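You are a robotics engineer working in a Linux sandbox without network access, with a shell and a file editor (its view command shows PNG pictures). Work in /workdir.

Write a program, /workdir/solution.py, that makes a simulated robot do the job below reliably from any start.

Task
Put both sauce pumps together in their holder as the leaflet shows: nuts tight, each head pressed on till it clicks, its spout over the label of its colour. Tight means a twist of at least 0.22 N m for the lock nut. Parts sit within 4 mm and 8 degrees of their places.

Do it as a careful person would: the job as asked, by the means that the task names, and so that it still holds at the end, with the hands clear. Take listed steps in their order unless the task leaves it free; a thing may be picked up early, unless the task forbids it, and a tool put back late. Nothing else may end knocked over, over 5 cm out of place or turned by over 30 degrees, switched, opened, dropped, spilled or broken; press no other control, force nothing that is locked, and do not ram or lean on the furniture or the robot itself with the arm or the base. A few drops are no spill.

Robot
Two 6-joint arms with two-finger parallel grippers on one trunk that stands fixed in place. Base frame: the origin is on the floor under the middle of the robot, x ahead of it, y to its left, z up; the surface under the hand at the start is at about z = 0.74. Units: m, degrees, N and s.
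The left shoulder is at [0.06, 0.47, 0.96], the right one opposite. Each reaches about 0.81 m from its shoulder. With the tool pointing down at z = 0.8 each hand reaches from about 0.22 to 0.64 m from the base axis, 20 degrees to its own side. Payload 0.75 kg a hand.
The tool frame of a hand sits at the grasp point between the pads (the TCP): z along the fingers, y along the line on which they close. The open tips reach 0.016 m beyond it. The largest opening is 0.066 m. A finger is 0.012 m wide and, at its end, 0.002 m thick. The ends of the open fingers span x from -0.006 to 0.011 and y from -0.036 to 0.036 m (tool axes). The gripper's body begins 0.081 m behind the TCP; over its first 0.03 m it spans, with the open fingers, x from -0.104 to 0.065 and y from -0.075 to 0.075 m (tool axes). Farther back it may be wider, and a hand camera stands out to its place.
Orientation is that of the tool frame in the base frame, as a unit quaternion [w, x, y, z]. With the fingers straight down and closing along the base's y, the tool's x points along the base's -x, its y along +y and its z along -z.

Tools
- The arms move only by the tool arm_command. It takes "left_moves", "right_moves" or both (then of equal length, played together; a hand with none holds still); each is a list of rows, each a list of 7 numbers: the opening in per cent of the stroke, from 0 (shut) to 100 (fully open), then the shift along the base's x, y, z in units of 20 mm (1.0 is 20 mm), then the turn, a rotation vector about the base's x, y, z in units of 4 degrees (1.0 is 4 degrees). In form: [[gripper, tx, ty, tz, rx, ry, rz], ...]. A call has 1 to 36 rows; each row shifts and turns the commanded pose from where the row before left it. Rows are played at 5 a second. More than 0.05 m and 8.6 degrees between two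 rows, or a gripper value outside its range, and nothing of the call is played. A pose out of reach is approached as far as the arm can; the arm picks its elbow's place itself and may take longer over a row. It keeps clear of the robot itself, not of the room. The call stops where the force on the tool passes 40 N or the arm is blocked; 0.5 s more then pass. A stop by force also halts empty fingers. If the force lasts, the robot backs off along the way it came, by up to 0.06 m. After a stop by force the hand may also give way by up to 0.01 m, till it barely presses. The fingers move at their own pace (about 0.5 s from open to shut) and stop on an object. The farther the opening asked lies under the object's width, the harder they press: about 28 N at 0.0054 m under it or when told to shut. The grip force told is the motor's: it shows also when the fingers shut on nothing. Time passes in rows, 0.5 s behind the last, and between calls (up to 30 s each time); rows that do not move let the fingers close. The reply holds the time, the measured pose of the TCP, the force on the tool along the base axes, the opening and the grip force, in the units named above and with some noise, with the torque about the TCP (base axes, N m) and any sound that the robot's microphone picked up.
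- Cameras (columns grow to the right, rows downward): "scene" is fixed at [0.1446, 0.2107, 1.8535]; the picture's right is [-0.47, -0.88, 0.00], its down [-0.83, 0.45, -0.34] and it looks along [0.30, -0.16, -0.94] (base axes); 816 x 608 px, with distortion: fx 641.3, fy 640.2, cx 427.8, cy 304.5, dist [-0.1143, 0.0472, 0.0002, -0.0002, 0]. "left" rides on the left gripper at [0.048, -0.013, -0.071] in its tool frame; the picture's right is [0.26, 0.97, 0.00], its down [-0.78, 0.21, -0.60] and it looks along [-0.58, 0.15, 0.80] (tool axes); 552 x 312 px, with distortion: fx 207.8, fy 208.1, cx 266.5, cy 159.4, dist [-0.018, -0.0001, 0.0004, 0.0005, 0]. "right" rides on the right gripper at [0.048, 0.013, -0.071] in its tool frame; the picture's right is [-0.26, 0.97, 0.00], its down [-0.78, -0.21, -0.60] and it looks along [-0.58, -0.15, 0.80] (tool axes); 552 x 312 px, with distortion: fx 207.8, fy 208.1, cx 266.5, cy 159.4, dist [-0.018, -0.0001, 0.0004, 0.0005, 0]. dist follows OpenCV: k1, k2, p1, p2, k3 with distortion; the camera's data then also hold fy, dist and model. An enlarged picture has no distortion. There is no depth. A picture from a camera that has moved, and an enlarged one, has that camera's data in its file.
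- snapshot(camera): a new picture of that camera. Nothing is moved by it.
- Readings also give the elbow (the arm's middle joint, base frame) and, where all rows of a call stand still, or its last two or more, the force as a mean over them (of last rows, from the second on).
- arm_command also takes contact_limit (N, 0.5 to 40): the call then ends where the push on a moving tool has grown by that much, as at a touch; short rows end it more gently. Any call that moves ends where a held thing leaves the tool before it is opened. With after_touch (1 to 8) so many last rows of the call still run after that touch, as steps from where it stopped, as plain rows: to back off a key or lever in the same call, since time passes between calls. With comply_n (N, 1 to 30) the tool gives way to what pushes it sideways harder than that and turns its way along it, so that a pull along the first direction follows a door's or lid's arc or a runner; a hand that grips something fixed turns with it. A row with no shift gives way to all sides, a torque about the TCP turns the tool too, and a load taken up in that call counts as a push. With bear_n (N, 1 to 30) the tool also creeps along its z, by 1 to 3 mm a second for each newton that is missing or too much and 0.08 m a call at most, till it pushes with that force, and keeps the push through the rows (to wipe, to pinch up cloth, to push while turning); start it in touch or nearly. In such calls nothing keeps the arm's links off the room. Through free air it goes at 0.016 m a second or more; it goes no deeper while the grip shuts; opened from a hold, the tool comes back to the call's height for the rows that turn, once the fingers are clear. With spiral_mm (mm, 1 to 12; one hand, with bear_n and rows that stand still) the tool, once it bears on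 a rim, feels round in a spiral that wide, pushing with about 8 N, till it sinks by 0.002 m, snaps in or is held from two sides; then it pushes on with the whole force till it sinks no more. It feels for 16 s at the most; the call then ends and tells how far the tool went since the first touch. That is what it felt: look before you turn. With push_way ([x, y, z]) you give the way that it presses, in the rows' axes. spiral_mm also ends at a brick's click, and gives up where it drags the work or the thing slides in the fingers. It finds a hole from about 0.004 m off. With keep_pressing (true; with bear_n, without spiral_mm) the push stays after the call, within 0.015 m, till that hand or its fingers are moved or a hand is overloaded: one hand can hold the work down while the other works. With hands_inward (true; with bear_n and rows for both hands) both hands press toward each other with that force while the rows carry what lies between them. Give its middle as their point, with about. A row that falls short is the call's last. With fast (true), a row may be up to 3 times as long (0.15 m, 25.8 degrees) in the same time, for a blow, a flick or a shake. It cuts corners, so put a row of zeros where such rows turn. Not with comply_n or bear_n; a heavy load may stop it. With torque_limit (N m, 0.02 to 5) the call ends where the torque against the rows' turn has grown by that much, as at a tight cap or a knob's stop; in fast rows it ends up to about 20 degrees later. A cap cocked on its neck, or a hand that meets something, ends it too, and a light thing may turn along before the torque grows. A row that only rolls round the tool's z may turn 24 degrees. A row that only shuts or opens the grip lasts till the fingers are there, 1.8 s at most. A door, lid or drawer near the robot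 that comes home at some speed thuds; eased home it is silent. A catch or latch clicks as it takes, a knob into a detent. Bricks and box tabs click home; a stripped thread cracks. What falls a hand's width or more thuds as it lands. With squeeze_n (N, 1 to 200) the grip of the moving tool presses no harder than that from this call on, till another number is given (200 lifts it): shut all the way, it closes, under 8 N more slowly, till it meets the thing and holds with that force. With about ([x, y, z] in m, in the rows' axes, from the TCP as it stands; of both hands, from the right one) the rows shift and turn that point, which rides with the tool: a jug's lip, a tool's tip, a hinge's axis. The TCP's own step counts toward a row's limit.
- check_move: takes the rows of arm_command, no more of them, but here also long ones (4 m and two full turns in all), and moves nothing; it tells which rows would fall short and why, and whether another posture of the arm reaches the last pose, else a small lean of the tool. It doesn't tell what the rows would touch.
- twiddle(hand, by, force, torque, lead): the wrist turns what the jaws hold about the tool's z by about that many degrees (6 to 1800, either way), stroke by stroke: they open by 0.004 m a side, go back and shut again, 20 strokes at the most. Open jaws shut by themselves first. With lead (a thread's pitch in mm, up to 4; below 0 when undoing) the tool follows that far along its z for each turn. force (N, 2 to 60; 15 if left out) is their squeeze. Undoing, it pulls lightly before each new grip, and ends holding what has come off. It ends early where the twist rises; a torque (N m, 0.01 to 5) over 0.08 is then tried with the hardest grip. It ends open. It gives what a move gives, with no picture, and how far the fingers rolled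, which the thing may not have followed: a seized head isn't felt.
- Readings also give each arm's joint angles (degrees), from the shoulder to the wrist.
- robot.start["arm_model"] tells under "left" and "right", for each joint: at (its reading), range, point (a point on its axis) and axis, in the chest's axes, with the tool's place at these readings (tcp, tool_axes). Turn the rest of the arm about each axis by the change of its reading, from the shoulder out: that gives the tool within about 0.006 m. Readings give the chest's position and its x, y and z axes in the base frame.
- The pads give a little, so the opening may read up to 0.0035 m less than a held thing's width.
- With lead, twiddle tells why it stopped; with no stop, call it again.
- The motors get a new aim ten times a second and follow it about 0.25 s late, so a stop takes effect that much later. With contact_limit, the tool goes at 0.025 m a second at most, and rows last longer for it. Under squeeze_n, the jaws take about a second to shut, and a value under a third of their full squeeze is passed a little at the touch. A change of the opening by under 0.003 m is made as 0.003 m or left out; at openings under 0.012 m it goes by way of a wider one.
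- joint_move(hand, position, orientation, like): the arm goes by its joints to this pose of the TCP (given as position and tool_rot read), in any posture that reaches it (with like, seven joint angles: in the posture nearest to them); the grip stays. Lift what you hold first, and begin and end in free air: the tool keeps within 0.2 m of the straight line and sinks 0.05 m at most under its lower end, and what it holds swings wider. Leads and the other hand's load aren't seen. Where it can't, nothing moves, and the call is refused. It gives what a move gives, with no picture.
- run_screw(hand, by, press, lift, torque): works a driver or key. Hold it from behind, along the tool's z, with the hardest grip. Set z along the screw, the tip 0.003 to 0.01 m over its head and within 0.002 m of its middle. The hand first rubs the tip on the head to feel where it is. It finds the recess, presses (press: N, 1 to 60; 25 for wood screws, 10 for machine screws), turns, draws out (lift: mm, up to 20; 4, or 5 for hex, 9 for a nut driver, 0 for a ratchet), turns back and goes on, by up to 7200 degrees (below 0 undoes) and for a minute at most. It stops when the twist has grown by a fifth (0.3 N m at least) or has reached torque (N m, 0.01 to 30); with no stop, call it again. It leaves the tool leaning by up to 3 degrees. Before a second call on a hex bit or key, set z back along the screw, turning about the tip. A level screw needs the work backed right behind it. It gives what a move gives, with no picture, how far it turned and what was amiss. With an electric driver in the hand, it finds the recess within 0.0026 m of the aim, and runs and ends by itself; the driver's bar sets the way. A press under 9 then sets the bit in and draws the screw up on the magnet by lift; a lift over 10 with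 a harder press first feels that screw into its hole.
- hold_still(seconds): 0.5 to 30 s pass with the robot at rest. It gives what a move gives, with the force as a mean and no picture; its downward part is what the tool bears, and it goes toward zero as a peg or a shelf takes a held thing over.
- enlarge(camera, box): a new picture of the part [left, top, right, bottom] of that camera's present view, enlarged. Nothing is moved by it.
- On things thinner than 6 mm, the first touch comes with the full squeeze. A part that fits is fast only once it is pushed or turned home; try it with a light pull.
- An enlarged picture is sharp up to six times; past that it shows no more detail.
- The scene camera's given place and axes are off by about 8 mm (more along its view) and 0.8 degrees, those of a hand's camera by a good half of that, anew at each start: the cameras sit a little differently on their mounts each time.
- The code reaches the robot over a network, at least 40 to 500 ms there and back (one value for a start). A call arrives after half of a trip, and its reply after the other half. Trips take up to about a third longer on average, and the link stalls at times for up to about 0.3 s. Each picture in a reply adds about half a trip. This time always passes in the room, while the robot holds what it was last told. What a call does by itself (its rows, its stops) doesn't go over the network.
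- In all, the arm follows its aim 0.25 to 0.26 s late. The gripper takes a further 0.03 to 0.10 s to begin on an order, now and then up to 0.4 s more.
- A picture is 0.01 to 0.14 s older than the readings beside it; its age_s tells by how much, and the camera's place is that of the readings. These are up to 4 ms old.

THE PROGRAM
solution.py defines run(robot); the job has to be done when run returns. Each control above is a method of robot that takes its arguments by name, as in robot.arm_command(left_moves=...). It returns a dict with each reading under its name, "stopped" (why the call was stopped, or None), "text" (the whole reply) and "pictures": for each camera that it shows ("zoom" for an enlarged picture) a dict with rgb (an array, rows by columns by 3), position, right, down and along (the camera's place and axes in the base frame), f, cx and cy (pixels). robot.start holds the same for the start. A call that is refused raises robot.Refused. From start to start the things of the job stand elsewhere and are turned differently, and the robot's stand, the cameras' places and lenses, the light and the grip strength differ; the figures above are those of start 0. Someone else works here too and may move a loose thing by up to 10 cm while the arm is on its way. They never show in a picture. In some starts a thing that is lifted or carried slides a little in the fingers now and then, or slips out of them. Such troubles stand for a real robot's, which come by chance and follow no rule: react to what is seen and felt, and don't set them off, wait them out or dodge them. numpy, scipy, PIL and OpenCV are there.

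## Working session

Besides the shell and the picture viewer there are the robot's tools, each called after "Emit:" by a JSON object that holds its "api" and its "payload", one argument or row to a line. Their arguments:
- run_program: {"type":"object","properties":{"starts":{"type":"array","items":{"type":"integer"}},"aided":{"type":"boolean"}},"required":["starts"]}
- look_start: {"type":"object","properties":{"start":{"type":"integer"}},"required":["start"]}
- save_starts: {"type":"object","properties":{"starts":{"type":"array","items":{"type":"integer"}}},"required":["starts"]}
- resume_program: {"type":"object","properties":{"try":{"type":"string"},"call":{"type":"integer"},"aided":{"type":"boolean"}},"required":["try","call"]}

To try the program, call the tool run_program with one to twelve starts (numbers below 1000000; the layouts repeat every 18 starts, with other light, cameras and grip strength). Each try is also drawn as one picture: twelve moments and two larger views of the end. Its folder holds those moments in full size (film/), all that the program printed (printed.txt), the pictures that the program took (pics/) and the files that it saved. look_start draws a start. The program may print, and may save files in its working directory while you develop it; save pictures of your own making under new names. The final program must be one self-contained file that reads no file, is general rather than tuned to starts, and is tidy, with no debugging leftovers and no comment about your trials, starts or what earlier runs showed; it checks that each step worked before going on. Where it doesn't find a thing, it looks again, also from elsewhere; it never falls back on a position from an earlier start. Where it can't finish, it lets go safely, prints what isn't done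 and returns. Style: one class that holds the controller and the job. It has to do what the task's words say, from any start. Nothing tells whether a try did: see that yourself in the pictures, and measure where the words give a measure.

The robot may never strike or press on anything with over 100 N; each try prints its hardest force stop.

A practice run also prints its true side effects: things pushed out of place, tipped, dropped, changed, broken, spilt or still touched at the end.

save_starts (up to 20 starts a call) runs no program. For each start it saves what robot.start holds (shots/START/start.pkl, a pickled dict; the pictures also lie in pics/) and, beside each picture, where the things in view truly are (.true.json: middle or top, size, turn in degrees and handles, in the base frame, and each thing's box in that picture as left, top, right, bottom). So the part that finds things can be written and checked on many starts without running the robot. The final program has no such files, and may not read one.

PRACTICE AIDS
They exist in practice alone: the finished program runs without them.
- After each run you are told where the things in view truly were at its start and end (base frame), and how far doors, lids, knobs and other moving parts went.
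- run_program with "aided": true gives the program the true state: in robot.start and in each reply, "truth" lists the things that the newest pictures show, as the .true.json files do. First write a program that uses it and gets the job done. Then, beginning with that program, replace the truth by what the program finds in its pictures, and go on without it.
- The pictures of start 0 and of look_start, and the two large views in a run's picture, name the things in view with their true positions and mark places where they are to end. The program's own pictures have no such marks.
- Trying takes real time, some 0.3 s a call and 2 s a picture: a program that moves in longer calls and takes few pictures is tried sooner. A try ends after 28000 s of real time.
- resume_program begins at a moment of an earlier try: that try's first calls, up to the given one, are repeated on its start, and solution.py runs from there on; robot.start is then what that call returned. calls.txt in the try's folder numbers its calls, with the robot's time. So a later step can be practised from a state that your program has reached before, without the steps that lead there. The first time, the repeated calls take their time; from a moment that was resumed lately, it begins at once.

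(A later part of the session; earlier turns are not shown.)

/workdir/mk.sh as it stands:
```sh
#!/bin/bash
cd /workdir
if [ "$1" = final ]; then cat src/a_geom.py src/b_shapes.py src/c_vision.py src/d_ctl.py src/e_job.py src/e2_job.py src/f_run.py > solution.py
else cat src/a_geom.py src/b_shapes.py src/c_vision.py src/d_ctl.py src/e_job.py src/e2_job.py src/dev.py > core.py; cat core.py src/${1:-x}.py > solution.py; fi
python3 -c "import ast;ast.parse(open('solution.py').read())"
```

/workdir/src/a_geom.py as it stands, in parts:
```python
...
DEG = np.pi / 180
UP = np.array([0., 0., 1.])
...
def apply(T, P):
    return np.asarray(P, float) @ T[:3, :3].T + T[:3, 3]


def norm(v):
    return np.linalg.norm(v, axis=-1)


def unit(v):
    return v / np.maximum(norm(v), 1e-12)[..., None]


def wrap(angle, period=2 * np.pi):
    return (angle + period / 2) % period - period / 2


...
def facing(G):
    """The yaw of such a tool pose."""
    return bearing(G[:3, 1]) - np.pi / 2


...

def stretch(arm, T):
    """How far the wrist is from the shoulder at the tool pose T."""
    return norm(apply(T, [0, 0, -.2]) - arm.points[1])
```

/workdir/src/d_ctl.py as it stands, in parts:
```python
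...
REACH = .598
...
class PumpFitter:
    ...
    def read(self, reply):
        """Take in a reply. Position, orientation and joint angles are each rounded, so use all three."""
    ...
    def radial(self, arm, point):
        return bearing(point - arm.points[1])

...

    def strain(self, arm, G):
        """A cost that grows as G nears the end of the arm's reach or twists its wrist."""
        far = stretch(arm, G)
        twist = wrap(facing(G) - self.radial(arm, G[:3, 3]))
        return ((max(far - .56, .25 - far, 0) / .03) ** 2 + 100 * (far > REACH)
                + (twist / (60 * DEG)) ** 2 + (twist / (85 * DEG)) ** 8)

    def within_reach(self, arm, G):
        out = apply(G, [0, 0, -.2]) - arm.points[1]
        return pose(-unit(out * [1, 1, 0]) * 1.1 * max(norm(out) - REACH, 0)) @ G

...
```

```bash
cd /workdir && cat src/e_job.py; sed -n 1,200p src/e2_job.py
```

```text
    # ------------------------------------------------------------ finding the things

    def survey(self, arms, shift=0.):
        """Pictures of the worktop from many places, all of them shifted by so much."""
        views = []
        for arm in arms:
            self.park(self.other(arm))
            for x, y, z, yaw, tilt in SURVEY:
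                self.travel(arm, aimed((x + shift, (y + shift) * arm.side, z), -(yaw * DEG + 5 * shift) * arm.side, tilt * DEG))
                views.append(self.photograph(arm))
            self.park(arm)
        return views

    def study(self, views, thing):
        """Fit the thing in pictures taken earlier. Gives its supports in those that show it."""
        supports = []
        for view in views:
            if shows(view, project(self.place_view(view), self.points_of(thing))).mean() > .25:
                self.forget_stray(view.arm)
                supports.append(self.sight(view, thing))
                self.forget_stray(view.arm)
        return np.array(supports)

    def find_holder(self, views):
        holder, area = self.holder, (.32, .58, -.11, .15) if self.holder.home is None else (.29, .68, -.2, .19)
        holder.lost = True
        central = sorted(views, key=lambda view: -shows(view, project(view, spots('', .1, .8, 24)[0][1] + (.45, .03, 0))).sum())
        guesses = [(merit, T, view) for view in central[:4] for merit, T in scan([self.place_view(view)], holder.shape, area, TABLE)[:1]]
        before, options = self.remember(), []
        for _, T, first in sorted(guesses, key=lambda guess: -guess[0]):
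            order = sorted(views, key=lambda view: (view.arm is not first.arm, norm(view.q - first.q)))
            for yaw in (0, np.pi):
                self.recall(before)
                self.suppose(holder, T @ pose(yaw=yaw), (.02, .0005, .001, 5 * DEG))
                supports = self.study(order, holder)
                front = matched([self.place_view(view) for view in views], DRIP_TRAY, holder.T, others=self.bodies(), unseen=.4)
                log('holder', supports, front, holder.T[:3, 3] * 1000, bearing(holder.T[:, 0]) / DEG)
                if (supports >= SEEN).sum() >= 2:
                    options.append((-supports.mean() - .7 * front[0], self.remember()))
            if any(cost < -1.15 for cost, _ in options):
                break
        self.recall(best(options) if options else before)

    def find_parts(self, kind, views, area):
        """Look through the views for the lost parts of that kind."""
        lost = [part for part in self.parts[kind] if part.lost]
        shape, outside = MODELS[kind], shape_points(MODELS[kind])
        guesses = scan([self.place_view(view) for view in views], shape, area, TRAY - .001, self.bodies()) if lost else []
        for part in lost:
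            before, options = self.remember(), []
            free = [T for _, T in guesses if clearance(apply(T, outside), self.bodies()) > -.004
                    and clearance(apply(T, (outside + outside.mean(0)) / 2), self.bodies()) > .002]
            for T in free[:5]:
                self.recall(before)
                sure = on_tray(views, shape, T)
                self.suppose(part, raised(T, .001 if sure else -.002), (.004, .0004 if sure else .0025, .2 * DEG, 5 * DEG))
                supports = self.study(sorted(views, key=lambda view: norm(view.T[:3, 3] - T[:3, 3])), part)
                colour = tinted([self.place_view(view) for view in views], shape.spots, part.T)[0]
                score = np.sort(supports)[-4:].sum() / np.clip(len(supports), 2, 4) * min(1, colour / .5)
                log(kind, supports, 'colour %.2f score %.2f' % (colour, score), part.T[:3, 3] * 1000, sure)
                if score > SEEN:
                    options.append((-score, self.remember()))
                if score > .75:
                    break
            self.recall(best(options) if options else before)

    def read_labels(self, views):
        """Tell the pumps by their labels. Where these don't show they are as in the leaflet: red on the left."""
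        fronts = [view for view in views if apply(inv(self.holder.T), self.place_view(view).T[:3, 3])[1] < -.1]
        redness = {x: tinted(fronts, [('red', P)], self.holder.T)[0] - tinted(fronts, [('yellow', P)], self.holder.T)[0]
                   for x, P in LABELS.items()}
        log('labels', redness)
        red = .06 if redness[.06] > redness[-.06] + .2 else -.06
        self.pumps = [Record(x=x, colour='red' if x == red else 'yellow', parts={}) for x in LABELS]

    def find_all(self):
        for arm in self.arms:
            self.park(arm)
        for arm in self.arms:
            self.find_mount(arm)
        self.holder = self.new_thing('holder')
        self.parts = {kind: [self.new_thing(kind) for _ in range(1 if 'head' in kind else 2)] for kind in SEARCH_ORDER}
        for shift in SURVEY_SHIFTS:
            views = self.survey(self.arms, shift)
            if self.holder.lost:
                self.find_holder(views)
            for kind in SEARCH_ORDER:
                arm = self.arm_for(kind)
                area = (.26, .65, *sorted((.1 * arm.side, .57 * arm.side)))
                self.find_parts(kind, [view for view in views if view.arm is arm], WORKTOP if shift else area)
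            missing = sorted({thing.kind for thing in self.things if thing.lost})
            if not missing:
                self.holder.home = self.holder.T
                self.read_labels(views)
                return views
        raise RuntimeError('not found: ' + ', '.join(missing))

    def find_again(self, part):
        """Look for a lost part, first round its last place. Tells whether it was found."""
        x, y = part.T[:2, 3]
        near = (x - .13, x + .13, y - .13, y + .13)
        for arms, shift, area in (([self.left if y > 0 else self.right], 0., near), (self.arms, SURVEY_SHIFTS[1], WORKTOP)):
            if part.lost:
                self.find_parts(part.kind, self.survey(arms, shift), area)
        return not part.lost

    def check_holder(self, arm):
        """Have the arm see that the holder is where it is thought to be, or else find it again."""
        self.park(self.other(arm))
        self.watch(arm, self.holder.T[:3, 3] + UP * .1, self.radial(arm, self.holder.T[:3, 3]) + np.pi / 2)
        if self.look(arm, [self.holder], slack=(.008, .0005, .1 * DEG, 4 * DEG))[0]:
            return
        for shift in SURVEY_SHIFTS:
            self.find_holder(self.survey([arm], shift))
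            if not self.holder.lost:
                return
        raise RuntimeError('the holder was not found again')

    # ------------------------------------------------------------ bringing the holder within reach

    def overreach(self, T, limit):
        """How far the pockets of the holder at T lie beyond that distance from the shoulders."""
        pockets = apply(T, [(pump.x, 0, 0) for pump in self.pumps])
        return max(0, *(norm((pockets - arm.points[1])[:, :2]).max() - limit for arm in self.arms))

    def shove(self, arm, shift):
        """Move the hand, and the holder with it, by shift with just the force that this takes."""
        start, force, n = self.tool(arm), 4., int(norm(shift) / .012) + 1
        for G in (pose(shift * s / n) @ start for s in range(1, n + 1)):
            while force < 30:
                miss = (G - self.tool(arm))[:3, 3] * [1, 1, 0]
                if miss @ unit(shift) < .005:
                    break
                self.bear(arm, self.joints_for(arm, G, arm.q), force * unit(miss), G[:3, 3])
                force += 1.5 * ((G - self.tool(arm))[:3, 3] @ unit(miss) > max(norm(miss) - .004, .005))
                log('   shove', force, (G - self.tool(arm))[:3, 3] * 1000, self.reply[arm.name + '_force'], arm.width)
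        self.bear(arm, arm.q, np.zeros(3), start[:3, 3])
        return (self.tool(arm) - start)[:3, 3] * [1, 1, 0]

    def holder_moved(self, arm, shift):
        self.suppose(self.holder, pose(shift) @ self.holder.T, (.008, .0003, .03 * DEG, 5 * DEG))
        self.look(arm, [self.holder])
        self.check_holder(self.other(arm))

    def draw_holder_near(self, views):
        """Pull the holder by a wall, no farther than it takes for both arms to reach both pockets."""
        holder = self.holder
        steps = np.arange(-.3, .3, .006)
        grid = np.stack(np.meshgrid(steps, steps, [.006]), -1).reshape(-1, 3) + holder.T[:3, 3]
        trays = grid[tinted([self.place_view(view) for view in views], spots('blue', 0, 0, 1), np.eye(4), grid) > .35]
        taken = np.concatenate([trays, *(self.points_of(thing) for thing in self.things if thing is not holder)])
        steps = np.arange(-.12, .121, .008)
        shifts = np.stack(np.meshgrid(steps, steps, [0.]), -1).reshape(-1, 3)
        for _ in range(2):
            if not self.overreach(holder.T, .692):
                return
            ranked = sorted(shifts, key=lambda shift: norm(shift) + 5 * self.overreach(pose(shift) @ holder.T, .675))
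            least = min(.012, clearance(taken, [(holder.shape, holder.T)]))
            shift = next(shift for shift in ranked if self.points_of(holder)[:, 0].min() + shift[0] > .26 or shift[0] > -.001
                         if all(clearance(taken - s * shift, [(holder.shape, holder.T)]) > least - .001 for s in (.5, 1)))
            options = []
            for arm in self.arms:
                for point, along in WALLS:
                    for yaw, tilt in product((along, along + np.pi), np.array([25, 35, 45]) * DEG):
                        hold = aimed(point, yaw, tilt, .004)
                        G, lever_arm = holder.T @ hold, holder.T[:3, :3] @ point
                        cost = self.strain(arm, raised(G, .03)) + self.strain(arm, pose(shift) @ G) + tilt
                        cost += (np.cross(lever_arm, unit(shift))[2] / .015) ** 2 - 20 * lever_arm @ unit(shift)
                        cost += 100 * (self.room(arm, pose(shift) @ G, .05, self.bodies([holder])) < .015)
                        options.append((cost, (arm, hold)))
            arm, hold = best(options)
            log('drag', shift * 1000, arm.name, hold[:3, 3] * 1000, 'least', least, min(o[0] for o in options))
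            arm.opening = .05
            self.travel(arm, raised(holder.T @ hold, .04))
            self.look(arm, [holder])
            self.glide(arm, raised(holder.T @ hold, .006))
            self.settle_at(arm, lambda: holder.T @ hold, .002)
            self.set_grip(arm, 0, squeeze_n=200)
            made = self.shove(arm, shift) if .01 < arm.width < .03 else np.zeros(3)
            self.set_grip(arm, .05)
            self.rise(arm, .06)
            before = holder.T[:3, 3]
            self.holder_moved(arm, made)
            log('dragged', made * 1000, (holder.T[:3, 3] - before) * 1000, gap(holder.T, holder.home) * S)

    def push_holder_back(self):
        """Push the holder back with both fingertips till it stands near where it stood."""
        holder = self.holder
        for _ in range(3):
            miss = apply(inv(holder.T) @ holder.home, [0, -.014, 0]) + [0, .014, 0]
            if norm(miss) < .038:
                return
            options = []
            for axis, half in ((0, .122), (1, .0615)):
                normal = np.eye(3)[axis] * np.sign(miss[axis])
                for arm, tilt in product(self.arms, np.array([45, 55, 65]) * DEG):
                    touch = aimed(UP * .07 - half * normal, bearing(normal), tilt) @ pose((.002, 0, -.0183))
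                    G, shift = holder.T @ touch, holder.T[:3, :3] @ normal * abs(miss[axis])
                    cost = self.strain(arm, G) + self.strain(arm, pose(shift) @ G) + tilt - 200 * abs(miss[axis])
                    cost += 100 * (self.room(arm, G, .066, self.bodies([holder])) < .012)
                    options.append((cost, (arm, touch, shift)))
            arm, touch, shift = best(options)
            log('push back', shift * 1000, arm.name, min(o[0] for o in options))
            self.park(self.other(arm))
            arm.opening = .066
            self.travel(arm, pose(-.04 * unit(shift)) @ holder.T @ touch)
            self.look(arm, [holder])
            self.glide(arm, holder.T @ touch, pace=.015, trust=0)
            made = self.shove(arm, shift - .012 * unit(shift))
            self.glide(arm, pose(-.04 * unit(shift)) @ self.tool(arm))
            self.holder_moved(arm, made)
            log('pushed', made * 1000, gap(holder.T, holder.home) * S)

    # ------------------------------------------------------------ taking a part

    def arm_for(self, kind):
        return self.left if kind in ('jar', 'cover') else self.right

    def grasp(self, kind, yaw, tilt):
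        """The tool pose, in a round part's frame, that has the part between the middles of the pads."""
        return aimed(UP * WAYS[kind].height, yaw, tilt, WAYS[kind].depth) @ pose(-PAD)

    def holds(self, kind):
        """Tool poses, in the part's frame, at which it may be taken, each with a cost."""
        way, yaws = WAYS[kind], np.arange(0, 360, 10) * DEG
        if kind == 'jar':
            return [(3 * abs(tilt - way.tilts[0]), pose(yaw=yaw) @ aimed((0, side, way.height), 0, tilt, way.depth))
                    for yaw, side, tilt in product(yaws[::9], (-.0443, .0443), way.tilts)]
        return [(3 * abs(tilt - way.tilts[0]), self.grasp(kind, yaw, tilt))
                for yaw, tilt in product(yaws, way.tilts) if 'head' not in kind or abs(wrap(yaw, np.pi)) < SPOUT_ASIDE]

    def placing(self, arm, kind, pump, hold, known):
        """The best turn for setting a part in with that hold, after its cost. Costs are kept in known."""
        way, seat, options = WAYS[kind], self.seat(kind, pump), []
        others = self.bodies([arm.load, self.holder, *pump.parts.values()])
        for yaw in np.arange(0, 360, 90 if kind in ('jar', 'cover') else 10) * DEG:
            G = seat @ pose(yaw=yaw) @ hold
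            key = tuple(np.round(G[:3] * 500).astype(int).flat)
            if key not in known:
                known[key] = max(self.strain(arm, raised(G, .014)), self.strain(arm, raised(G, -way.travel)))
                if known[key] < 120:
                    near = clearance(apply(raised(G, -way.travel), hand_points(way.gape)), others)
                    known[key] += (max(.02 - near, 0) / .006) ** 2
            left_to_turn = abs(wrap(yaw - SPOUT_WAY)) if 'head' in kind else 0
            options.append((known[key] + min(5 * left_to_turn, .6) + .2 * left_to_turn, yaw))
        return min(options)

    def choose_hold(self, arm, parts, pump, attempt=0):
        """The handiest of the parts and the hold for it. Later attempts lean to other holds."""
        options, known, chance = [], {}, np.random.default_rng(attempt)
        for part in parts:
            way, others = WAYS[part.kind], self.bodies([part, *(pump.parts.values() if self.over_seat(part, pump) else ())])
            for cost, hold in self.holds(part.kind):
                G = part.T @ hold
                cost += max(self.strain(arm, G), self.strain(arm, raised(G, .04))) + min(attempt, 2) * .4 * chance.random()
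                if cost < 20:
                    near = min(self.room(arm, raised(G, up), way.gape, others) for up in (0, .03))
                    cost += (max(.015 - near, 0) / .005) ** 2 + self.placing(arm, part.kind, pump, hold, known)[0]
                    options.append((cost, (part, hold)))
        if not options:
            raise RuntimeError(f'the {parts[0].kind} is out of reach')
        log('  hold cost %.1f tilt %.0f' % (min(o[0] for o in options), 180 - lean(best(options)[1]) / DEG))
        return best(options)

    def over_seat(self, part, pump):
        return norm(gap(self.where(part), self.seat(part.kind, pump))[:2]) < .02

    def confirm(self, arm, part, close=False):
        """See that the part still stands where the hand is going."""
        memory = self.remember()
        seen = self.look(arm, [part])[0]
        colour = tinted([self.view], part.shape.spots, part.T)[0]
        log('      colour %.2f' % colour)
        if not (seen and colour > .25 or close and colour > .5):
            self.recall(memory)
            part.lost = True
            raise RuntimeError(f'the {part.kind} is not where it was')

    def pick(self, arm, part, hold, pump):
        way = WAYS[part.kind]

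        def goal(height=0.):
            return raised(part.T @ hold, height)
        arm.opening = way.gape
        self.travel(arm, self.within_reach(arm, goal(.04)))
        self.loosen(part, (.002, 0, 0, 2 * DEG))
        self.confirm(arm, part)
        self.glide(arm, goal(.02), goal(.008))
        self.confirm(arm, part, close=True)
        self.settle_at(arm, goal, way.grasp)
        self.set_grip(arm, 0, squeeze_n=way.squeeze)
        log('  shut', arm.width, self.reply[arm.name + '_finger_force'], gap(self.tool(arm), goal()) * S)
        if not way.widths[0] < arm.width < way.widths[1]:
            raise RuntimeError(f'the fingers missed the {part.kind}')
        arm.load, arm.taken_at = part, self.tool(arm)
        self.suppose(part, part.T, (.0015, .001, 2 * DEG, 2 * DEG), arm)
        self.lift_clear(arm, pump)
        self.look(arm, [part])
        if part.kind == 'ball':
            middle, known = apply(part.T, UP * .008), {}
            frames = [pose(middle, aimed(middle, 0, tilt * DEG)[:3, :3].T) @ pose(UP * -.008) for tilt in (25, 30, 35, 40)]
            part.T = best((self.placing(arm, 'ball', pump, inv(T), known)[0] - 3 * lean(T), T) for T in frames)
            self.loosen(part, (.001, .001, 0, 0), 0.)

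    def lift_clear(self, arm, pump):
        """Lift the held part straight off its stand, or out of the pump."""
        part = arm.load
        depth = gap(self.seat(part.kind, pump), self.where(part))[2]
        self.rise(arm, max(depth + .018, .005) if self.over_seat(part, pump) else .035, pace=.015)

    # ------------------------------------------------------------ setting it in

    def member(self, name, pump):
        return self.holder if name == 'holder' else pump.parts[name]

    def seat(self, kind, pump, height=0.):
        """The upright pose of a part at that height over the place where it meets its guide."""
```

```bash
cd /workdir && sed -n 201,550p src/e2_job.py
```

```text
        way = WAYS[kind]
        T = self.where(self.member(way.guide, pump)) @ pose((pump.x * (kind == 'jar'), 0, 0))
        top = .1 if way.guide == 'plunger' else way.mouth
        return pose(apply(T, UP * (top + min(height, 0))) + UP * (way.mouth - top + max(height, 0)), yaw=bearing(T[:, 0]))

    def look_at_joint(self, arm, part, pump, slack=None):
        """Fit the part together with what it goes on. Tells whether its guide was seen, and whether it was."""
        guide, kind = self.member(WAYS[part.kind].guide, pump), part.kind
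        below = [pump.parts.get('nut', pump.parts['barrel'])] if guide.kind == 'plunger' else []
        below = [thing for thing in below if thing is not part]
        rim = spots('', .06 if kind in ('jar', 'cover') else .024, -.07 if below else -.025)[0][1]
        points = np.r_[self.points_of(part), apply(self.seat(kind, pump), rim)]
        points = points[points[:, 2] >= points[-1, 2] - .001 - .07 * (kind in ('nut', 'collar'))]
        if part.on is arm:
            return self.look(arm, [part, *below, guide], points)[::-1][::len(below) + 1]
        return self.look(arm, [*below, guide, part], points, slack)[-2:]

    def bring(self, arm, part, pump, attempt):
        """Carry the held part over its seat. Gives the tool pose as a function of its height over it."""
        yaw = self.placing(arm, part.kind, pump, inv(part.T), {})[1]

        def goal(height):
            return self.seat(part.kind, pump, height) @ pose(yaw=yaw) @ inv(part.T)
        aside = (0, 0, 30 * DEG, -30 * DEG)[attempt % 4]
        self.watch(self.other(arm), self.seat(part.kind, pump, .01)[:3, 3], facing(goal(0)) + aside)
        self.travel(arm, self.within_reach(arm, goal(.018)))
        return goal

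    def line_up(self, arm, part, pump, goal):
        way, above = WAYS[part.kind], .012 if part.kind == 'spring' else .005
        self.jostle(pump)
        for _ in range(3):
            self.loosen(part, (.0005, .0007, .5 * DEG, .5 * DEG))
            known = goal(0)
            guide_seen, part_seen = np.any([self.look_at_joint(eye, part, pump) for eye in (arm, self.other(arm))], 0)
            if not guide_seen:
                self.rise(arm, .03)
                self.check_holder(self.other(arm))
            if not (guide_seen and part_seen):
                raise RuntimeError(f'the {part.kind} or the {way.guide} under it could not be seen')
            change = gap(goal(0) @ part.T, known @ part.T)
            self.settle_at(arm, lambda: goal(above), way.fit, part.T)
            log('  off', gap(self.tool(arm) @ part.T, goal(above) @ part.T) * S, 'change', change * S)
            if norm(change[:3]) < 2.5 * way.fit:
                break

    def enter(self, arm, part, pump, goal):
        """Lower the part in stages, so that it is never pressed hard on a rim."""
        way, first = WAYS[part.kind], .006 if part.kind == 'spring' else .009
        for depth in sorted({min(depth, way.travel) for depth in (first, .025, way.travel)} - {0}):
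            if depth == first:
                self.approach(arm, goal(-depth), .013, trust=0)
                self.loosen(part, (.0007, .001, 1 * DEG, .5 * DEG))
                self.look_at_joint(self.other(arm), part, pump)
            else:
                self.glide(arm, goal(-depth), pace=.015, trust=0)
            reached = gap(self.seat(part.kind, pump), self.where(part))[2]
            log('  enter %.0f' % (1000 * depth), gap(self.where(part), self.seat(part.kind, pump)) * S, self.reply[arm.name + '_force'])
            if reached < max(depth - .009, .002):
                raise RuntimeError(f'the {part.kind} caught on the {way.guide}')

    def put_in_place(self, part, pump, T):
        """Note that the part, last seen at T, has come to rest in the pump."""
        way = WAYS[part.kind]
        bed = self.member(way.bed, pump)
        yaw = bearing((inv(self.where(bed)) @ T)[:, 0]) if 'head' in part.kind else 0.
        part.home = pose((pump.x * (part.kind == 'jar'), 0, way.rest), yaw=yaw)
        self.suppose(part, self.where(bed) @ part.home, way.play, bed)
        pump.parts[part.kind] = part

    def take_back(self, part, pump, lost):
        """Note that the part is not in its place after all."""
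        del pump.parts[part.kind]
        self.suppose(part, self.where(part), (.002, .001, 1 * DEG, 2 * DEG))
        part.home, part.lost = None, lost

    def let_go(self, arm, part, pump):
        """Open the fingers, draw back and see that the part has come to rest in its place."""
        T, helper = self.where(part), self.other(arm)
        arm.load, self.sounds = None, ''
        self.set_grip(arm, WAYS[part.kind].gape)
        self.suppose(part, T, STILL)
        self.rise(arm, .045)
        if part.kind == 'ball':
            astray = 'thud' not in self.sounds
            part.lost = astray
            astray = astray and self.find_again(part)
        else:
            astray = part.kind == 'spring' and self.look_at_joint(helper, part, pump, STUCK)[1]
        if astray:
            raise RuntimeError(f'the {part.kind} did not drop into the barrel')
        self.put_in_place(part, pump, T)
        if part.kind not in ('ball', 'spring'):
            self.jostle(pump)
            seen = any([self.look_at_joint(eye, part, pump, STUCK)[1] for eye in (helper, arm)])
            if not seen:
                self.watch(helper, T[:3, 3], facing(self.tool(arm)) + 40 * DEG)
                seen = self.look_at_joint(helper, part, pump, STUCK)[1]
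            miss = gap(part.T, part.home)
            log('  seated', seen, miss * S)
            askew, high = (12 * DEG, .008) if 'head' in part.kind else (4 * DEG, .0035)
            if not seen or norm(miss[:2]) > .005 or abs(miss[2]) > high or norm(miss[3:5]) > askew:
                self.take_back(part, pump, not seen)
                raise RuntimeError(f'the {part.kind} did not come to rest in its place')

    def back_off(self, arm, pump):
        if arm.load is not None:
            self.lift_clear(arm, pump)
        else:
            self.set_grip(arm, max(arm.opening, min(arm.width + .02, .066)))
            self.rise(arm, .04)

    def fit_part(self, kind, pump):
        """Take a part of that kind and set it in, trying again after whatever goes wrong."""
        arm, trouble = self.arm_for(kind), None
        for attempt in range(6):
            try:
                if trouble:
                    self.back_off(arm, pump)
                if arm.load is None:
                    parts = [part for part in self.parts[kind] if part.home is None]
                    if not any([not part.lost or self.find_again(part) for part in parts]):
                        break
                    if norm(gap(self.tool(self.other(arm)), self.holder.T)[:2]) < .17:
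                        self.park(self.other(arm))
                    parts = [part for part in parts if not part.lost]
                    parts = [part for part in parts if self.over_seat(part, pump)] or parts
                    self.pick(arm, *self.choose_hold(arm, parts, pump, attempt), pump)
                part = arm.load
                goal = self.bring(arm, part, pump, attempt)
                self.line_up(arm, part, pump, goal)
                self.enter(arm, part, pump, goal)
                self.let_go(arm, part, pump)
                return
            except RuntimeError as error:
                trouble = error
                log('TROUBLE', error)
        raise trouble or RuntimeError(f'the {kind} was not found again')

    # ------------------------------------------------------------ turning nuts and heads

    def grasp_in_place(self, part, yaw, tilt):
        return pose(self.where(part)[:3, 3]) @ self.grasp(part.kind, yaw, tilt)

    def turning_ranges(self, part, pump):
        """For each arm and tilt, the unbroken ranges of yaws through which the hand can turn the part."""
        way, ranges = WAYS[part.kind], []
        others = self.bodies([self.holder, *pump.parts.values()])
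        for arm, tilt in product(self.arms, np.array([25, 30, 35, 40]) * DEG):
            def free(yaw):
                G = self.grasp_in_place(part, yaw, tilt)
                return stretch(arm, G) < REACH - .006 and self.room(arm, G, way.gape, others) > .012
            for usable, yaws in groupby(self.radial(arm, self.where(part)[:3, 3]) + np.arange(-55, 56, 5) * DEG, free):
                if usable:
                    ranges.append((arm, tilt, list(yaws)))
        if not ranges:
            raise RuntimeError(f'the {part.kind} is out of reach')
        return ranges

    def reach_round(self, arm, part, pump, yaw, tilt):
        """Bring the open fingers down round a part that is in place."""
        def goal(height=0.):
            return self.within_reach(arm, raised(self.grasp_in_place(part, yaw, tilt), height))
        if norm(gap(self.tool(self.other(arm)), goal())[:2]) < .3:
            self.park(self.other(arm))
        arm.opening = WAYS[part.kind].gape
        self.travel(arm, goal(.045))
        self.jostle(pump)
        if not self.look(arm, [pump.parts['cover'], part])[1]:
            raise RuntimeError(f'the {part.kind} could not be seen')
        self.glide(arm, goal(.02), goal(.006))
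        self.settle_at(arm, goal, .0015)

    def swing(self, arm, part, yaw, tilt, sink=0., pace=8 * DEG, **options):
        """Turn the hand round the part to that yaw. Gives how far it has turned."""
        first, path = facing(self.tool(arm)), [arm.q]
        angle = wrap(yaw - first)
        for s in eased(3 + int(1.5 * abs(angle) / pace)):
            path.append(self.joints_for(arm, raised(self.grasp_in_place(part, first + s * angle, tilt), -sink), path[-1]))
        self.follow(arm, path[1:], **options)
        return wrap(facing(self.tool(arm)) - first)

    def tighten(self, pump):
        """Screw the nut down stroke by stroke, till the twist has twice running stopped the hand."""
        nut, gape = pump.parts['nut'], WAYS['nut'].gape
        arm, tilt, yaws = best((yaws[0] - yaws[-1] + tilt - .4 * (arm is self.right), (arm, tilt, yaws))
                               for arm, tilt, yaws in self.turning_ranges(nut, pump))
        log('  tighten', arm.name, tilt / DEG, yaws[0] / DEG, yaws[-1] / DEG)
        self.reach_round(arm, nut, pump, yaws[-1], tilt)
        total = stops = 0
        for stroke in range(6 + int(2000 * DEG / max(yaws[-1] - yaws[0], 20 * DEG))):
            jammed = stops >= 2
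            first, last = (yaws[0], yaws[-1]) if jammed else (yaws[-1], yaws[0])
            self.swing(arm, nut, first, tilt, trust=.5)
            self.set_grip(arm, .048 if total < 1300 * DEG else 0)
            width = arm.width
            turned = -self.swing(arm, nut, last, tilt, .002, (3 if stops else 6) * DEG, trust=0, torque_limit=TWIST * (1 + jammed))
            stopped = 'torque' in self.stop and not jammed
            log('   stroke', stroke, '%.0f' % (turned / DEG), stopped, width, self.reply[arm.name + '_wrist_torque'], truth_of(self, nut))
            self.set_grip(arm, gape)
            total, stops = total + turned, stopped * (1 + stops * (turned < 25 * DEG))
            nut.home = pose(UP * max(nut.T[2, 3] - PITCH * turned / (2 * np.pi), NUT_TIGHT))
            nut.T = raised(nut.T, nut.home[2, 3] - nut.T[2, 3])
            if stopped or stroke % 3 == 2:
                self.jostle(pump)
                self.look(arm, [pump.parts['cover'], nut], slack=STUCK)
            if stops >= 2 and nut.T[2, 3] < NUT_TIGHT + .002:
                nut.home = pose(UP * NUT_TIGHT)
                self.rise(arm, .08)
                return
        raise RuntimeError('the nut would not come tight')

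    def press_head(self, pump):
        """Press on the head with the shut fingertips, harder and harder, till it clicks."""
        head, arm, options = pump.parts[pump.colour + ' head'], self.right, []
        others = self.bodies([self.holder, *pump.parts.values()])

        def touch(yaw, tilt, height):
            return aimed(apply(self.where(head), UP * .0278) + UP * height, yaw, tilt) @ pose(-FINGERTIP)
        for yaw, tilt in product(np.arange(-20, 21, 10) * DEG, np.arange(15, 51, 5) * DEG):
            yaw += self.radial(arm, self.where(head)[:3, 3])
            cost = self.strain(arm, touch(yaw, tilt, .015)) + 2 * tilt + 100 * (self.room(arm, touch(yaw, tilt, 0), 0, others) < .012)
            options.append((cost, (yaw, tilt)))
        yaw, tilt = best(options)
        self.travel(arm, touch(yaw, tilt, .015))
        self.jostle(pump)
        self.look(arm, [head])
        self.set_grip(arm, 0, squeeze_n=200)
        self.settle_at(arm, lambda: touch(yaw, tilt, .004), .001)
        self.approach(arm, touch(yaw, tilt, -.003), .007, trust=0)
        q, point = arm.q, apply(self.tool(arm), FINGERTIP)
        for force in (6, 12, 17, 21, 25, 29, 33):
            if self.clicked() or self.stop:
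                break
            self.bear(arm, q, -force * UP, point)
            log('   press', force, self.reply[arm.name + '_force'], self.reply[arm.name + '_wrist_torque'], (apply(self.tool(arm), FINGERTIP) - point) * 1000, truth_of(self, head))
        self.bear(arm, q, np.zeros(3), point)
        self.rise(arm, .02, trust=0)
        self.set_grip(arm, WAYS[head.kind].gape)
        if not self.clicked():
            raise RuntimeError(f'the {head.kind} did not click')
        head.home = pose(UP * .086, yaw=bearing(head.T[:, 0]))

    def clicked(self):
        return 'snap' in self.sounds or 'click' in self.sounds

    def aim_spout(self, pump, arm):
        """Have the arm look at the head, and turn it till its spout is over the label."""
        head = pump.parts[pump.colour + ' head']
        for _ in range(7):
            self.jostle(pump)
            self.loosen(head, (0, 0, 0, 3 * DEG))
            if not self.look(arm, [pump.parts['nut'], head], slack=(.002, .002, 2 * DEG, 20 * DEG))[1]:
                raise RuntimeError(f'the {head.kind} could not be seen')
            spout = bearing(self.where(head)[:, 0])
            error = wrap(bearing(self.holder.T[:, 0]) + SPOUT_WAY - spout)
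            log('  spout error %.1f' % (error / DEG), truth_of(self, head))
            if abs(error) < 3 * DEG:
                return
            options = []
            for hand, tilt, yaws in self.turning_ranges(head, pump):
                for first, angle in product(yaws, (error, error - np.sign(error) * 2 * np.pi)):
                    last, askew = np.clip(first + angle, yaws[0], yaws[-1]), abs(wrap(first - spout, np.pi))
                    if askew < SPOUT_ASIDE and abs(last - first) > DEG:
                        rest = abs(first + angle - last)
                        cost = min(20 * rest, 1) + rest + .3 * (askew + tilt + (hand is not arm))
                        options.append((cost, (hand, tilt, first, last)))
            if not options:
                break
            arm, tilt, first, last = best(options)
            log('  turn head', arm.name, tilt / DEG, first / DEG, last / DEG)
            self.reach_round(arm, head, pump, first, tilt)
            self.set_grip(arm, 0, squeeze_n=15)
            turned = self.swing(arm, head, facing(self.tool(arm)) + last - first, tilt, pace=6 * DEG, trust=0, torque_limit=.3)
            self.set_grip(arm, WAYS[head.kind].gape)
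            head.T = head.T @ pose(yaw=turned)
            self.rise(arm, .04)
        raise RuntimeError(f'the spout of the {head.kind} could not be turned over its label')

    # ------------------------------------------------------------ the job

    def repeat(self, step, pump):
        """Do a step on a pump, trying again after a look at the holder if it goes wrong."""
        for tries_left in (2, 1, 0):
            try:
                return step(pump)
            except RuntimeError as error:
                log('TROUBLE', error)
                if not tries_left:
                    raise
                for arm in self.arms:
                    self.back_off(arm, pump)
                self.check_holder(self.arms[tries_left % 2])

    def check_spout(self, pump):
        point = self.where(pump.parts[pump.colour + ' head'])[:3, 3]
        arm = best((norm(point - arm.points[1]), arm) for arm in self.arms)
        self.park(self.other(arm))
        self.watch(arm, point, bearing(self.holder.T[:, 0]))
        self.look(arm, [self.holder])
        self.aim_spout(pump, arm)

    def assemble(self):
        self.draw_holder_near(self.find_all())
        mark(self, 'found')
        for step in STEPS:
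            shoulder = self.arm_for(step).points[1]
            for pump in sorted(self.pumps, key=lambda pump: -norm(apply(self.holder.T, (pump.x, 0, 0)) - shoulder)):
                self.fit_part(pump.colour + ' head' if step == 'head' else step, pump)
                if step == 'nut':
                    self.repeat(self.tighten, pump)
                if step == 'head':
                    self.repeat(self.press_head, pump)
                    self.repeat(self.check_spout, pump)
                self.done.append((step, pump.colour))
                mark(self, step + '_' + pump.colour)
        self.push_holder_back()
        for pump in self.pumps:
            self.repeat(self.check_spout, pump)

    def clear_hands(self):
        """Put down what is held where it was taken, and move both hands away."""
        for arm in self.arms:
            try:
                part = arm.load
                if part is not None:
                    self.rise(arm, .06)
                    self.travel(arm, raised(arm.taken_at, .04))
                    self.approach(arm, arm.taken_at, .03, trust=0)
                    arm.load = None
                    self.suppose(part, self.where(part), NUDGE)
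                self.set_grip(arm, max(arm.opening, min(arm.width + .02, .066)))
                self.rise(arm, .04)
                self.park(arm)
            except (RuntimeError, self.robot.Refused) as error:
                print(f'The {arm.name} hand could not be cleared: {error}.')

    def work(self):
        try:
            self.assemble()
            print('Both pumps are put together.')
        except (RuntimeError, self.robot.Refused) as error:
            left = [f'{step} of the {colour} pump' for step in STEPS for colour in ('red', 'yellow')
                    if (step, colour) not in self.done]
            print(f'Stopped because {error}. Not done: {", ".join(left) or "the last check of the spouts"}.')
        finally:
            self.clear_hands()
```

```bash
cd /workdir && cat src/dev.py src/x.py src/f_run.py mock.py
```

```text
import pickle, resource, os, time, sys, traceback
np.set_printoptions(precision=2, suppress=True, linewidth=200)
class Counter:
    def __init__(s, robot):
        s._r = robot; s.n = 0; s.start = robot.start; s.Refused = robot.Refused; s.truth = robot.start.get('truth')
    def __getattr__(s, k):
        f = getattr(s._r, k)
        def g(**kw):
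            s.n += 1
            r = f(**kw)
            if r.get('truth') is not None: s.truth = r['truth']
            return r
        return g
def slim(view):
    return Record(**{k: v for k, v in vars(view).items() if k not in ('image', 'maps')})
def fat(view):
    view.image = view.rgb.astype(np.float32); view.maps = {}; return view
LOG = None
def log(*a):
    global LOG
    if LOG is None: LOG = open('log.txt', 'a')
    print(*a, file=LOG, flush=True)
def dump(job, name, **extra):
    d = {k: v for k, v in vars(job).items() if k not in ('robot', 'view')}
    d['reply'] = {k: v for k, v in job.reply.items() if k != 'pictures'}
    shapes = [t.shape for t in job.things]
    for t in job.things: t.shape = None
    pickle.dump((d, extra), open(name, 'wb'))
    for t, x in zip(job.things, shapes): t.shape = x
def load(name, robot=None):
    d, extra = pickle.load(open(name, 'rb'))
    job = PumpFitter.__new__(PumpFitter); vars(job).update(d); job.robot = robot
    for t in job.things: t.shape = MODELS.get(t.kind)
    return job, extra
def drawn(job, view, things=None, scale=2, flip=True):
    job.place_view(view)
    im = cv2.resize(view.rgb, None, fx=scale, fy=scale, interpolation=cv2.INTER_CUBIC)
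    for t in ([t for t in job.things if not t.lost] if things is None else things):
        P, D = edges(t.shape, job.where(t), view.T[:3, 3], job.bodies([t]))
        if not len(P): continue
        uv = project(view, P); n = across(view, P, D); ok = shows(view, uv)
        for p, m in zip((uv[ok] + .5) * scale - .5, n[ok]):
            d = np.array([-m[1], m[0]]) * 1.2
            cv2.line(im, tuple(np.round((p - d) * 16).astype(int)), tuple(np.round((p + d) * 16).astype(int)), (255, 0, 255), 1, cv2.LINE_AA, 4)
    return im[::-1, ::-1].copy() if flip else im
S = np.array([1e3, 1e3, 1e3, 57.3, 57.3, 57.3])
def save(job, view):
    os.makedirs('o', exist_ok=True)
    cv2.imwrite('o/%03d.jpg' % job.robot.n, drawn(job, view, scale=1.5)[:, :, ::-1], [1, 92])
    v = slim(view); v.blind = np.packbits(v.blind)
    dump(job, 'o/%03d.pkl' % job.robot.n, view=v)
def shot(name):
    job, e = load(name); v = e['view']; v.blind = np.unpackbits(v.blind)[:v.size.prod()].reshape(v.size[::-1])
    return job, job.place_view(fat(v))
def begin(robot, ckpt):
    if ckpt is None:
        return PumpFitter(Counter(robot))
    job, e = load('/workdir/runs/' + ckpt, Counter(robot)); job.robot.n = e['n']
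    return job
def mark(job, name):
    dump(job, name + '.pkl', n=job.robot.n); log('== mark', name, 'call', job.robot.n, 't %.0f' % job.reply['t'], time.strftime('%H:%M:%S'), 'cpu %.0f' % time.process_time(), 'rss', resource.getrusage(0).ru_maxrss // 1024)
def truth(job, *names):
    for t in job.robot.truth or []:
        if not names or any(n in t['name'] for n in names): log('   truth', t['name'], t['centre'], t['yaw'], t['tilt'], t['foot_top_z'])
NAMES={'jar':'square sauce jar','cover':'jar cover','barrel':'pump barrel','plunger':'pump plunger','spring':'return spring','ball':'valve ball','collar':'portion collar','nut':'lock nut','red head':'red pump head','yellow head':'yellow pump head','holder':'sauce pump holder'}
MIDDLE={'jar':(0,0,.055),'cover':(0,0,.0155),'barrel':(0,0,.063),'plunger':(0,0,.05),'spring':(0,0,.03),'ball':(0,0,.008),'collar':(0,0,.007),'nut':(0,0,.0125),'red head':(.0345,0,.014),'yellow head':(.0345,0,.014),'holder':(0,-.027,.0475)}
def truth_of(job, thing, truth=None):
    tr = [x for x in (truth or getattr(job.robot, 'truth', None) or []) if x['name'] == NAMES.get(thing.kind)]
    if not tr: return ''
    T = job.where(thing); P = apply(T, MIDDLE[thing.kind])
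    x = min(tr, key=lambda x: norm(np.array(x['centre']) - P))
    return 'T[%.0f %.0f %.0f y%.0f t%d z%.3f]' % (*((np.array(x['centre']) - P) * 1e3), wrap(x['yaw'] - bearing(T[:, 0]) / DEG, thing.shape.period / DEG) if thing.shape.period else x['yaw'], x['tilt'], x['foot_top_z'][0])
def log_look(job, arm, thing, before):
    f = job.last_fit
    log('   look', job.robot.n, arm.name[0], thing.kind, '%.2f n%d s%.1f' % (f.support, f.count, f.surprise) if f else 'none', np.round(gap(job.where(thing), before) * S, 1) if f and f.support >= SEEN else '', truth_of(job, thing))
def log_reply(job, reply):
    job.reply = reply
    heard = [l for l in reply.get('text', '').splitlines() if l.startswith('heard')]
    if reply.get('stopped') or heard: log('STOP' if reply.get('stopped') else 'HEARD', getattr(job.robot, 'n', 0), reply.get('stopped'), heard, reply['left_grip_width'], reply['right_grip_width'])
    first = reply.get('text', '').split('\n')[0]
    if not reply.get('stopped') and first and not first.startswith('t:'): log('   text', getattr(job.robot, 'n', 0), first[:200])
def run(robot):
    job = begin(robot, None)
    try:
        job.work()
    except Exception:
        log(traceback.format_exc())
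    mark(job, 'end')


def run(robot):
    PumpFitter(robot).work()
# kinematic stand-in for the robot: checks the planning code for slips of the pen, reach and joint ranges
import core, json, glob
from core import *
core.save=lambda *a: None
core.mark=lambda job,name: V and print('==',name,'%.0f'%job.robot.t,'cpu %.0f'%time.process_time())
V='-v' in sys.argv
core.log=(lambda *a: print(*a)) if V else (lambda *a: print('  ',*a) if any(k in str(a[0]) for k in('TROUBLE','drag','push back','tighten','turn head')) else None)
core.log_look=lambda *a: None
core.log_reply=lambda job,r: setattr(job,"reply",r)
LO=np.array([-175,-104,2,-175,-105,-175])*DEG; HI=np.array([175,70,178,175,126,175])*DEG
class Mock:
    Refused=ZeroDivisionError
    def __init__(s,start): s.start=start; s.t=0; s.n=0; s.turned=0; s.far=0; s.near=9; s.bad=set(); s.hands=9
    def bind(s,job):
        s.job=job; s.q={a.name:a.q.copy() for a in job.arms}; s.cmd={a.name:chain(a,a.q)[0] for a in job.arms}; s.w={a.name:.066 for a in job.arms}
    def reply(s,**k):
        r={'t':s.t,'stopped':None,'text':'t: 0'}
        for a in s.job.arms:
            T=chain(a,s.q[a.name])[0]; x,y,z,w=Rotation.from_matrix(T[:3,:3]).as_quat(); j=np.zeros(7); j[JOINTS]=s.q[a.name]/DEG
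            r.update({a.name+'_position':T[:3,3],a.name+'_tool_rot':[w,x,y,z],a.name+'_joint angles':j,a.name+'_grip_width':s.w[a.name],a.name+'_force':0,a.name+'_finger_force':0,a.name+'_wrist_torque':0})
        r.update(k); return r
    def arm_command(s,left_moves=None,right_moves=None,torque_limit=None,**k):
        a=s.job.left if left_moves else s.job.right; rows=np.array(left_moves or right_moves); s.n+=1; s.t+=.2*len(rows)+.8
        assert len(rows)<=36 and norm(rows[:,1:4]).max()<=2.5 and norm(rows[:,4:]).max()<=2.15
        fn=[f.name for f in traceback.extract_stack()]; y0=facing(s.cmd[a.name]); out={}
        for r in rows:
            s.cmd[a.name]=about(s.cmd[a.name][:3,3],np.r_[r[1:4]*.02,r[4:]*4*DEG])@s.cmd[a.name]
            q=solve(a,s.cmd[a.name],s.q[a.name])
            if 'bear' in fn: continue
            s.q[a.name]=q; T=chain(a,q)[0]; s.far=max(s.far,stretch(a,T))
            if (q<LO).any() or (q>HI).any() or norm(gap(T,s.cmd[a.name]))>1e-3: s.bad.add((fn[-5],fn[-4],a.name,tuple(np.where((q<LO)|(q>HI))[0])))
            s.near=min(s.near,abs(q[4]))
        if 'shove' in fn:
            f=sys._getframe(2); s.q[a.name]=f.f_locals['q']
        b=s.job.other(a); d=min(norm(apply(s.job.tool(a),[0,0,-u])-apply(s.job.tool(b),[0,0,-v])) for u in(0,.1,.2) for v in(0,.1,.2))
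        if d<s.hands: s.hands=d; s.handsat=fn[-6:-3]
        g=rows[-1,0]*.00066; P=s.job.tool(a)[:3,3]
        if 'press_head' in fn: s.w[a.name]=g; out['text']='heard: snap' if 'bear' in fn else ''
        elif 'draw_holder_near' in fn: s.w[a.name]=max(g,.014)
        elif a.load is None or g>s.w[a.name]:
            near=[(norm(apply(s.job.where(t),UP*WAYS[t.kind].height)-P),np.mean(WAYS[t.kind].widths)) for t in s.job.things if t.kind in WAYS]+[(9,0)]
            s.w[a.name]=max(g,min(near)[1] if min(near)[0]<.06 else 0)
            if 'let_go' in fn: out['text']='heard: thud'; s.turned=0
        if torque_limit and 'tighten' in fn:
            s.turned+=wrap(y0-facing(s.cmd[a.name]))
            if s.turned>1080*DEG:
                out['stopped']='torque'
                if s.turned>1200*DEG: s.q[a.name]=s.job.left.q if a is s.job.left else s.job.right.q
                s.turned=1300*DEG; s.cmd[a.name]=chain(a,s.q[a.name])[0]
        return s.reply(**out)
for n in [int(x) for x in sys.argv[1:] if x[0]!='-']:
    start=pickle.load(open('shots/%d/start.pkl'%n,'rb')); rob=Mock(start); job=PumpFitter(rob); rob.bind(job); t0=time.process_time()
    TR={}
    for f in glob.glob('shots/%d/pics/*.true.json'%n):
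        d=json.load(open(f)); d=d if isinstance(d,list) else d.get('things',d)
        for t in d: TR.setdefault(t['name'],{})[tuple(t['centre'])]=t
    b=np.array(max(TR['pump barrel'],key=lambda c:c[1]))[:2]-(.535,-.191)
    FIX={'nut':[(.45,-.313),(.45,-.393)],'ball':[(.39,-.191),(.39,-.256)],'collar':[(.315,-.191),(.315,-.256)],'spring':[(.46,-.191),(.46,-.256)],'barrel':[(.535,-.191),(.535,-.256)],'red head':[(.372,-.322)],'yellow head':[(.33,-.45)]}
    def find_all():
        for a in job.arms: job.park(a)
        job.survey(job.arms)
        job.holder=job.new_thing('holder'); h=list(TR[NAMES['holder']].values())[0]
        job.suppose(job.holder,pose([*h['centre'][:2],.74],yaw=h['yaw']*DEG)@pose((0,.027,0)),NUDGE); job.holder.home=job.holder.T; job.parts={}
        for k in SEARCH_ORDER:
            job.parts[k]=[]
            L=[(np.array(c)+b,180 if k=='red head' else n*47) for c in FIX[k]] if k in FIX else [(t['centre'][:2],t['yaw']) for t in TR[NAMES[k]].values()]
            for c,y in L:
                t=job.new_thing(k); job.suppose(t,pose([*c,.745],yaw=y*DEG),NUDGE); job.parts[k].append(t)
        job.pumps=[Record(x=x,colour=c,parts={}) for x,c in((-.06,'red'),(.06,'yellow'))]
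        return []
    def tinted(views,sp,T,shifts=np.zeros((1,3))):
        if sp and sp[0][0]=='blue': return ((shifts[:,1]<-.156+b[1])&(shifts[:,0]>.27+b[0])).astype(float)
        return np.ones(len(shifts))
    core.tinted=tinted; job.find_all=find_all; job.photograph=lambda *a: setattr(rob,'t',rob.t+1.2)
    job.sight=lambda view,thing,*a: 0. if thing.kind=='spring' and thing.on is None and job.over_seat(thing,job.pumps[0])+job.over_seat(thing,job.pumps[1]) else .9
    print('layout',n); job.work()
    print('   t %.0f calls %d cpu %.0f stretch %.3f minpitch %.0f hands %.3f'%(rob.t,rob.n,time.process_time()-t0,rob.far,rob.near/DEG,rob.hands),rob.handsat,rob.bad or '')
```

```bash
cd /workdir && python3 - <<'E'
import re
p='src/a_geom.py'; s=open(p).read()
old=s[s.index('def stretch(arm, T):'):]
new='''def stretch(arm, T):
    """How far the wrist is from the shoulder at the tool pose T."""
    return norm(apply(T, [0, 0, -.2]) - arm.points[1])


def wrist_bend(arm, T):
    """The sines of how far the tool at T is bent down from the line of the forearm, and aside."""
    out = apply(T, [0, 0, -.2]) - arm.points[1]
    slope = np.arcsin(unit(out)[2]) - np.arccos(min(norm(out) / .606, 1))
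    ahead = unit(out * [1, 1, 0])
    return np.array([ahead * np.sin(slope) - UP * np.cos(slope), np.cross(UP, ahead)]) @ T[:3, 2]
'''
s=s.replace(old,new+'\n\n'); open(p,'w').write(s)
p='src/d_ctl.py'; s=open(p).read()
old=s[s.index('    def strain(self'):s.index('    def within_reach')]
new='''    def strain(self, arm, G):
        """A cost that grows as G nears the end of the arm's reach, or twists or straightens its wrist."""
        far, bend = stretch(arm, G), wrist_bend(arm, G)
        twist = wrap(facing(G) - self.radial(arm, G[:3, 3]))
        return ((max(far - .56, .25 - far, 0) / .03) ** 2 + 100 * (far > REACH)
                + (twist / (60 * DEG)) ** 2 + (twist / (85 * DEG)) ** 8
                + (max(.08 - bend[0], 0) / .04) ** 2 + (max(.32 - norm(bend), 0) / .08) ** 2)

'''
s=s.replace(old,new); open(p,'w').write(s)
p='mock.py'; s=open(p).read()
s=s.replace("s.near=min(s.near,abs(q[4]))","if abs(q[4])<s.near: s.near=abs(q[4]); s.nearat=(a.name,fn[-6:-3],np.round(T[:3,3],2))\n            s.roll=max(getattr(s,'roll',0),abs(q[3])); s.spin=max(getattr(s,'spin',0),abs(q[5]))")
s=s.replace("rob.handsat,rob.bad or '')","rob.nearat,'roll %.0f spin %.0f'%(rob.roll/DEG,rob.spin/DEG),rob.bad or '')")
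open(p,'w').write(s)
E
./mk.sh; (python3 mock.py 0 1 2 3 4 5 6 7 8 > /tmp/m1.txt 2>&1 &  python3 mock.py 9 10 11 12 13 14 15 16 17 > /tmp/m2.txt 2>&1; wait); cat /tmp/m1.txt /tmp/m2.txt | grep -v "tighten\|turn head\|Both\|dragged" | cut -c1-220
```

```text
layout 0
   t 1603 calls 419 cpu 15 stretch 0.599 minpitch 17 hands 0.155 ('left', ['pick', 'settle_at', 'approach'], array([0.36, 0.26, 0.77])) roll 87 spin 148 
layout 1
   drag [-120.  -16.    0.] right [-41.69  54.    91.63] least 0.012 0.17326932164110898
   push back [105.27 -32.18   0.  ] left -20.461088632933038
   push back [14.73 48.18  0.  ] right -8.740882110763799
   t 1701 calls 462 cpu 16 stretch 0.598 minpitch 17 hands 0.195 ('left', ['pick', 'settle_at', 'approach'], array([0.4 , 0.34, 0.77])) roll 88 spin 150 
layout 2
   t 1618 calls 444 cpu 15 stretch 0.598 minpitch 17 hands 0.160 ('right', ['pick', 'settle_at', 'approach'], array([ 0.44, -0.26,  0.79])) roll 77 spin 146 
layout 3
   drag [-32. -16.   0.] left [-114.5     1.69   91.63] least 0.012 -1.7154537614832976
   t 1614 calls 441 cpu 15 stretch 0.598 minpitch 17 hands 0.155 ('left', ['pick', 'settle_at', 'approach'], array([0.37, 0.33, 0.77])) roll 83 spin 152 
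layout 4
   drag [-32. -24.   0.] left [-41.69 -54.    91.63] least 0.012 -0.2543161012522408
   push back [19.86 -7.62  0.  ] left 4.780643086138557
   t 1665 calls 456 cpu 15 stretch 0.598 minpitch 3 hands 0.195 ('left', ['push_holder_back', 'travel', 'glide'], array([0.32, 0.19, 0.9 ])) roll 94 spin 145 
layout 5
   t 1590 calls 417 cpu 14 stretch 0.598 minpitch 18 hands 0.155 ('right', ['pick', 'settle_at', 'approach'], array([ 0.31, -0.26,  0.76])) roll 80 spin 146 
layout 6
   t 1651 calls 456 cpu 16 stretch 0.599 minpitch 16 hands 0.154 ('left', ['pick', 'settle_at', 'approach'], array([0.33, 0.25, 0.77])) roll 73 spin 144 
layout 7
   t 1623 calls 448 cpu 16 stretch 0.599 minpitch 16 hands 0.154 ('right', ['pick', 'settle_at', 'approach'], array([ 0.44, -0.39,  0.76])) roll 72 spin 143 
layout 8
   t 1587 calls 417 cpu 17 stretch 0.599 minpitch 17 hands 0.154 ('right', ['pick', 'settle_at', 'approach'], array([ 0.44, -0.31,  0.76])) roll 77 spin 145 
layout 9
   t 1595 calls 416 cpu 15 stretch 0.599 minpitch 17 hands 0.157 ('right', ['pick', 'settle_at', 'approach'], array([ 0.31, -0.26,  0.76])) roll 81 spin 144 
layout 10
   t 1638 calls 434 cpu 15 stretch 0.599 minpitch 17 hands 0.153 ('right', ['pick', 'settle_at', 'approach'], array([ 0.45, -0.26,  0.79])) roll 81 spin 157 
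layout 11
   drag [-88. -40.   0.] left [ 38.31 -54.    91.63] least 0.012 1.0921111875270375
   push back [89.29  3.12  0.  ] right -15.093487059794619
   push back [-1.29 36.88  0.  ] right -5.035604471414163
   t 1719 calls 466 cpu 15 stretch 0.598 minpitch 18 hands 0.154 ('right', ['pick', 'settle_at', 'approach'], array([ 0.37, -0.4 ,  0.77])) roll 82 spin 135 
layout 12
   drag [-72. -24.   0.] left [-114.5     1.69   91.63] least 0.012 -1.252170119700629
   push back [69.01 30.72  0.  ] right -13.450966894101217
   t 1690 calls 468 cpu 15 stretch 0.599 minpitch 17 hands 0.153 ('left', ['pick', 'settle_at', 'approach'], array([0.38, 0.43, 0.77])) roll 89 spin 163 
layout 13
   t 1576 calls 417 cpu 14 stretch 0.598 minpitch 16 hands 0.157 ('left', ['pick', 'settle_at', 'approach'], array([0.37, 0.23, 0.77])) roll 80 spin 145 
layout 14
   t 1601 calls 421 cpu 14 stretch 0.598 minpitch 17 hands 0.155 ('right', ['pick', 'settle_at', 'approach'], array([ 0.45, -0.26,  0.79])) roll 76 spin 151 
layout 15
   drag [-56. -24.   0.] right [-41.69  54.    91.63] least 0.012 -0.14856550416349934
   push back [52.89 -5.56  0.  ] left -8.523185771435676
   t 1718 calls 461 cpu 16 stretch 0.599 minpitch 18 hands 0.156 ('right', ['pick', 'settle_at', 'approach'], array([ 0.41, -0.27,  0.77])) roll 76 spin 149 
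layout 16
   t 1615 calls 438 cpu 16 stretch 0.600 minpitch 17 hands 0.195 ('left', ['pick', 'settle_at', 'approach'], array([0.32, 0.3 , 0.77])) roll 78 spin 144 
layout 17
   drag [-56. -72.   0.] right [-62.83 -54.    90.83] least 0.012 0.7758728495186911
   push back [62.87  6.61  0.  ] right -9.937672460904327
   push back [-6.87 65.39  0.  ] right -10.765931048783772
   t 1794 calls 501 cpu 18 stretch 0.599 minpitch 17 hands 0.154 ('left', ['pick', 'settle_at', 'approach'], array([0.39, 0.34, 0.77])) roll 86 spin 152 
```

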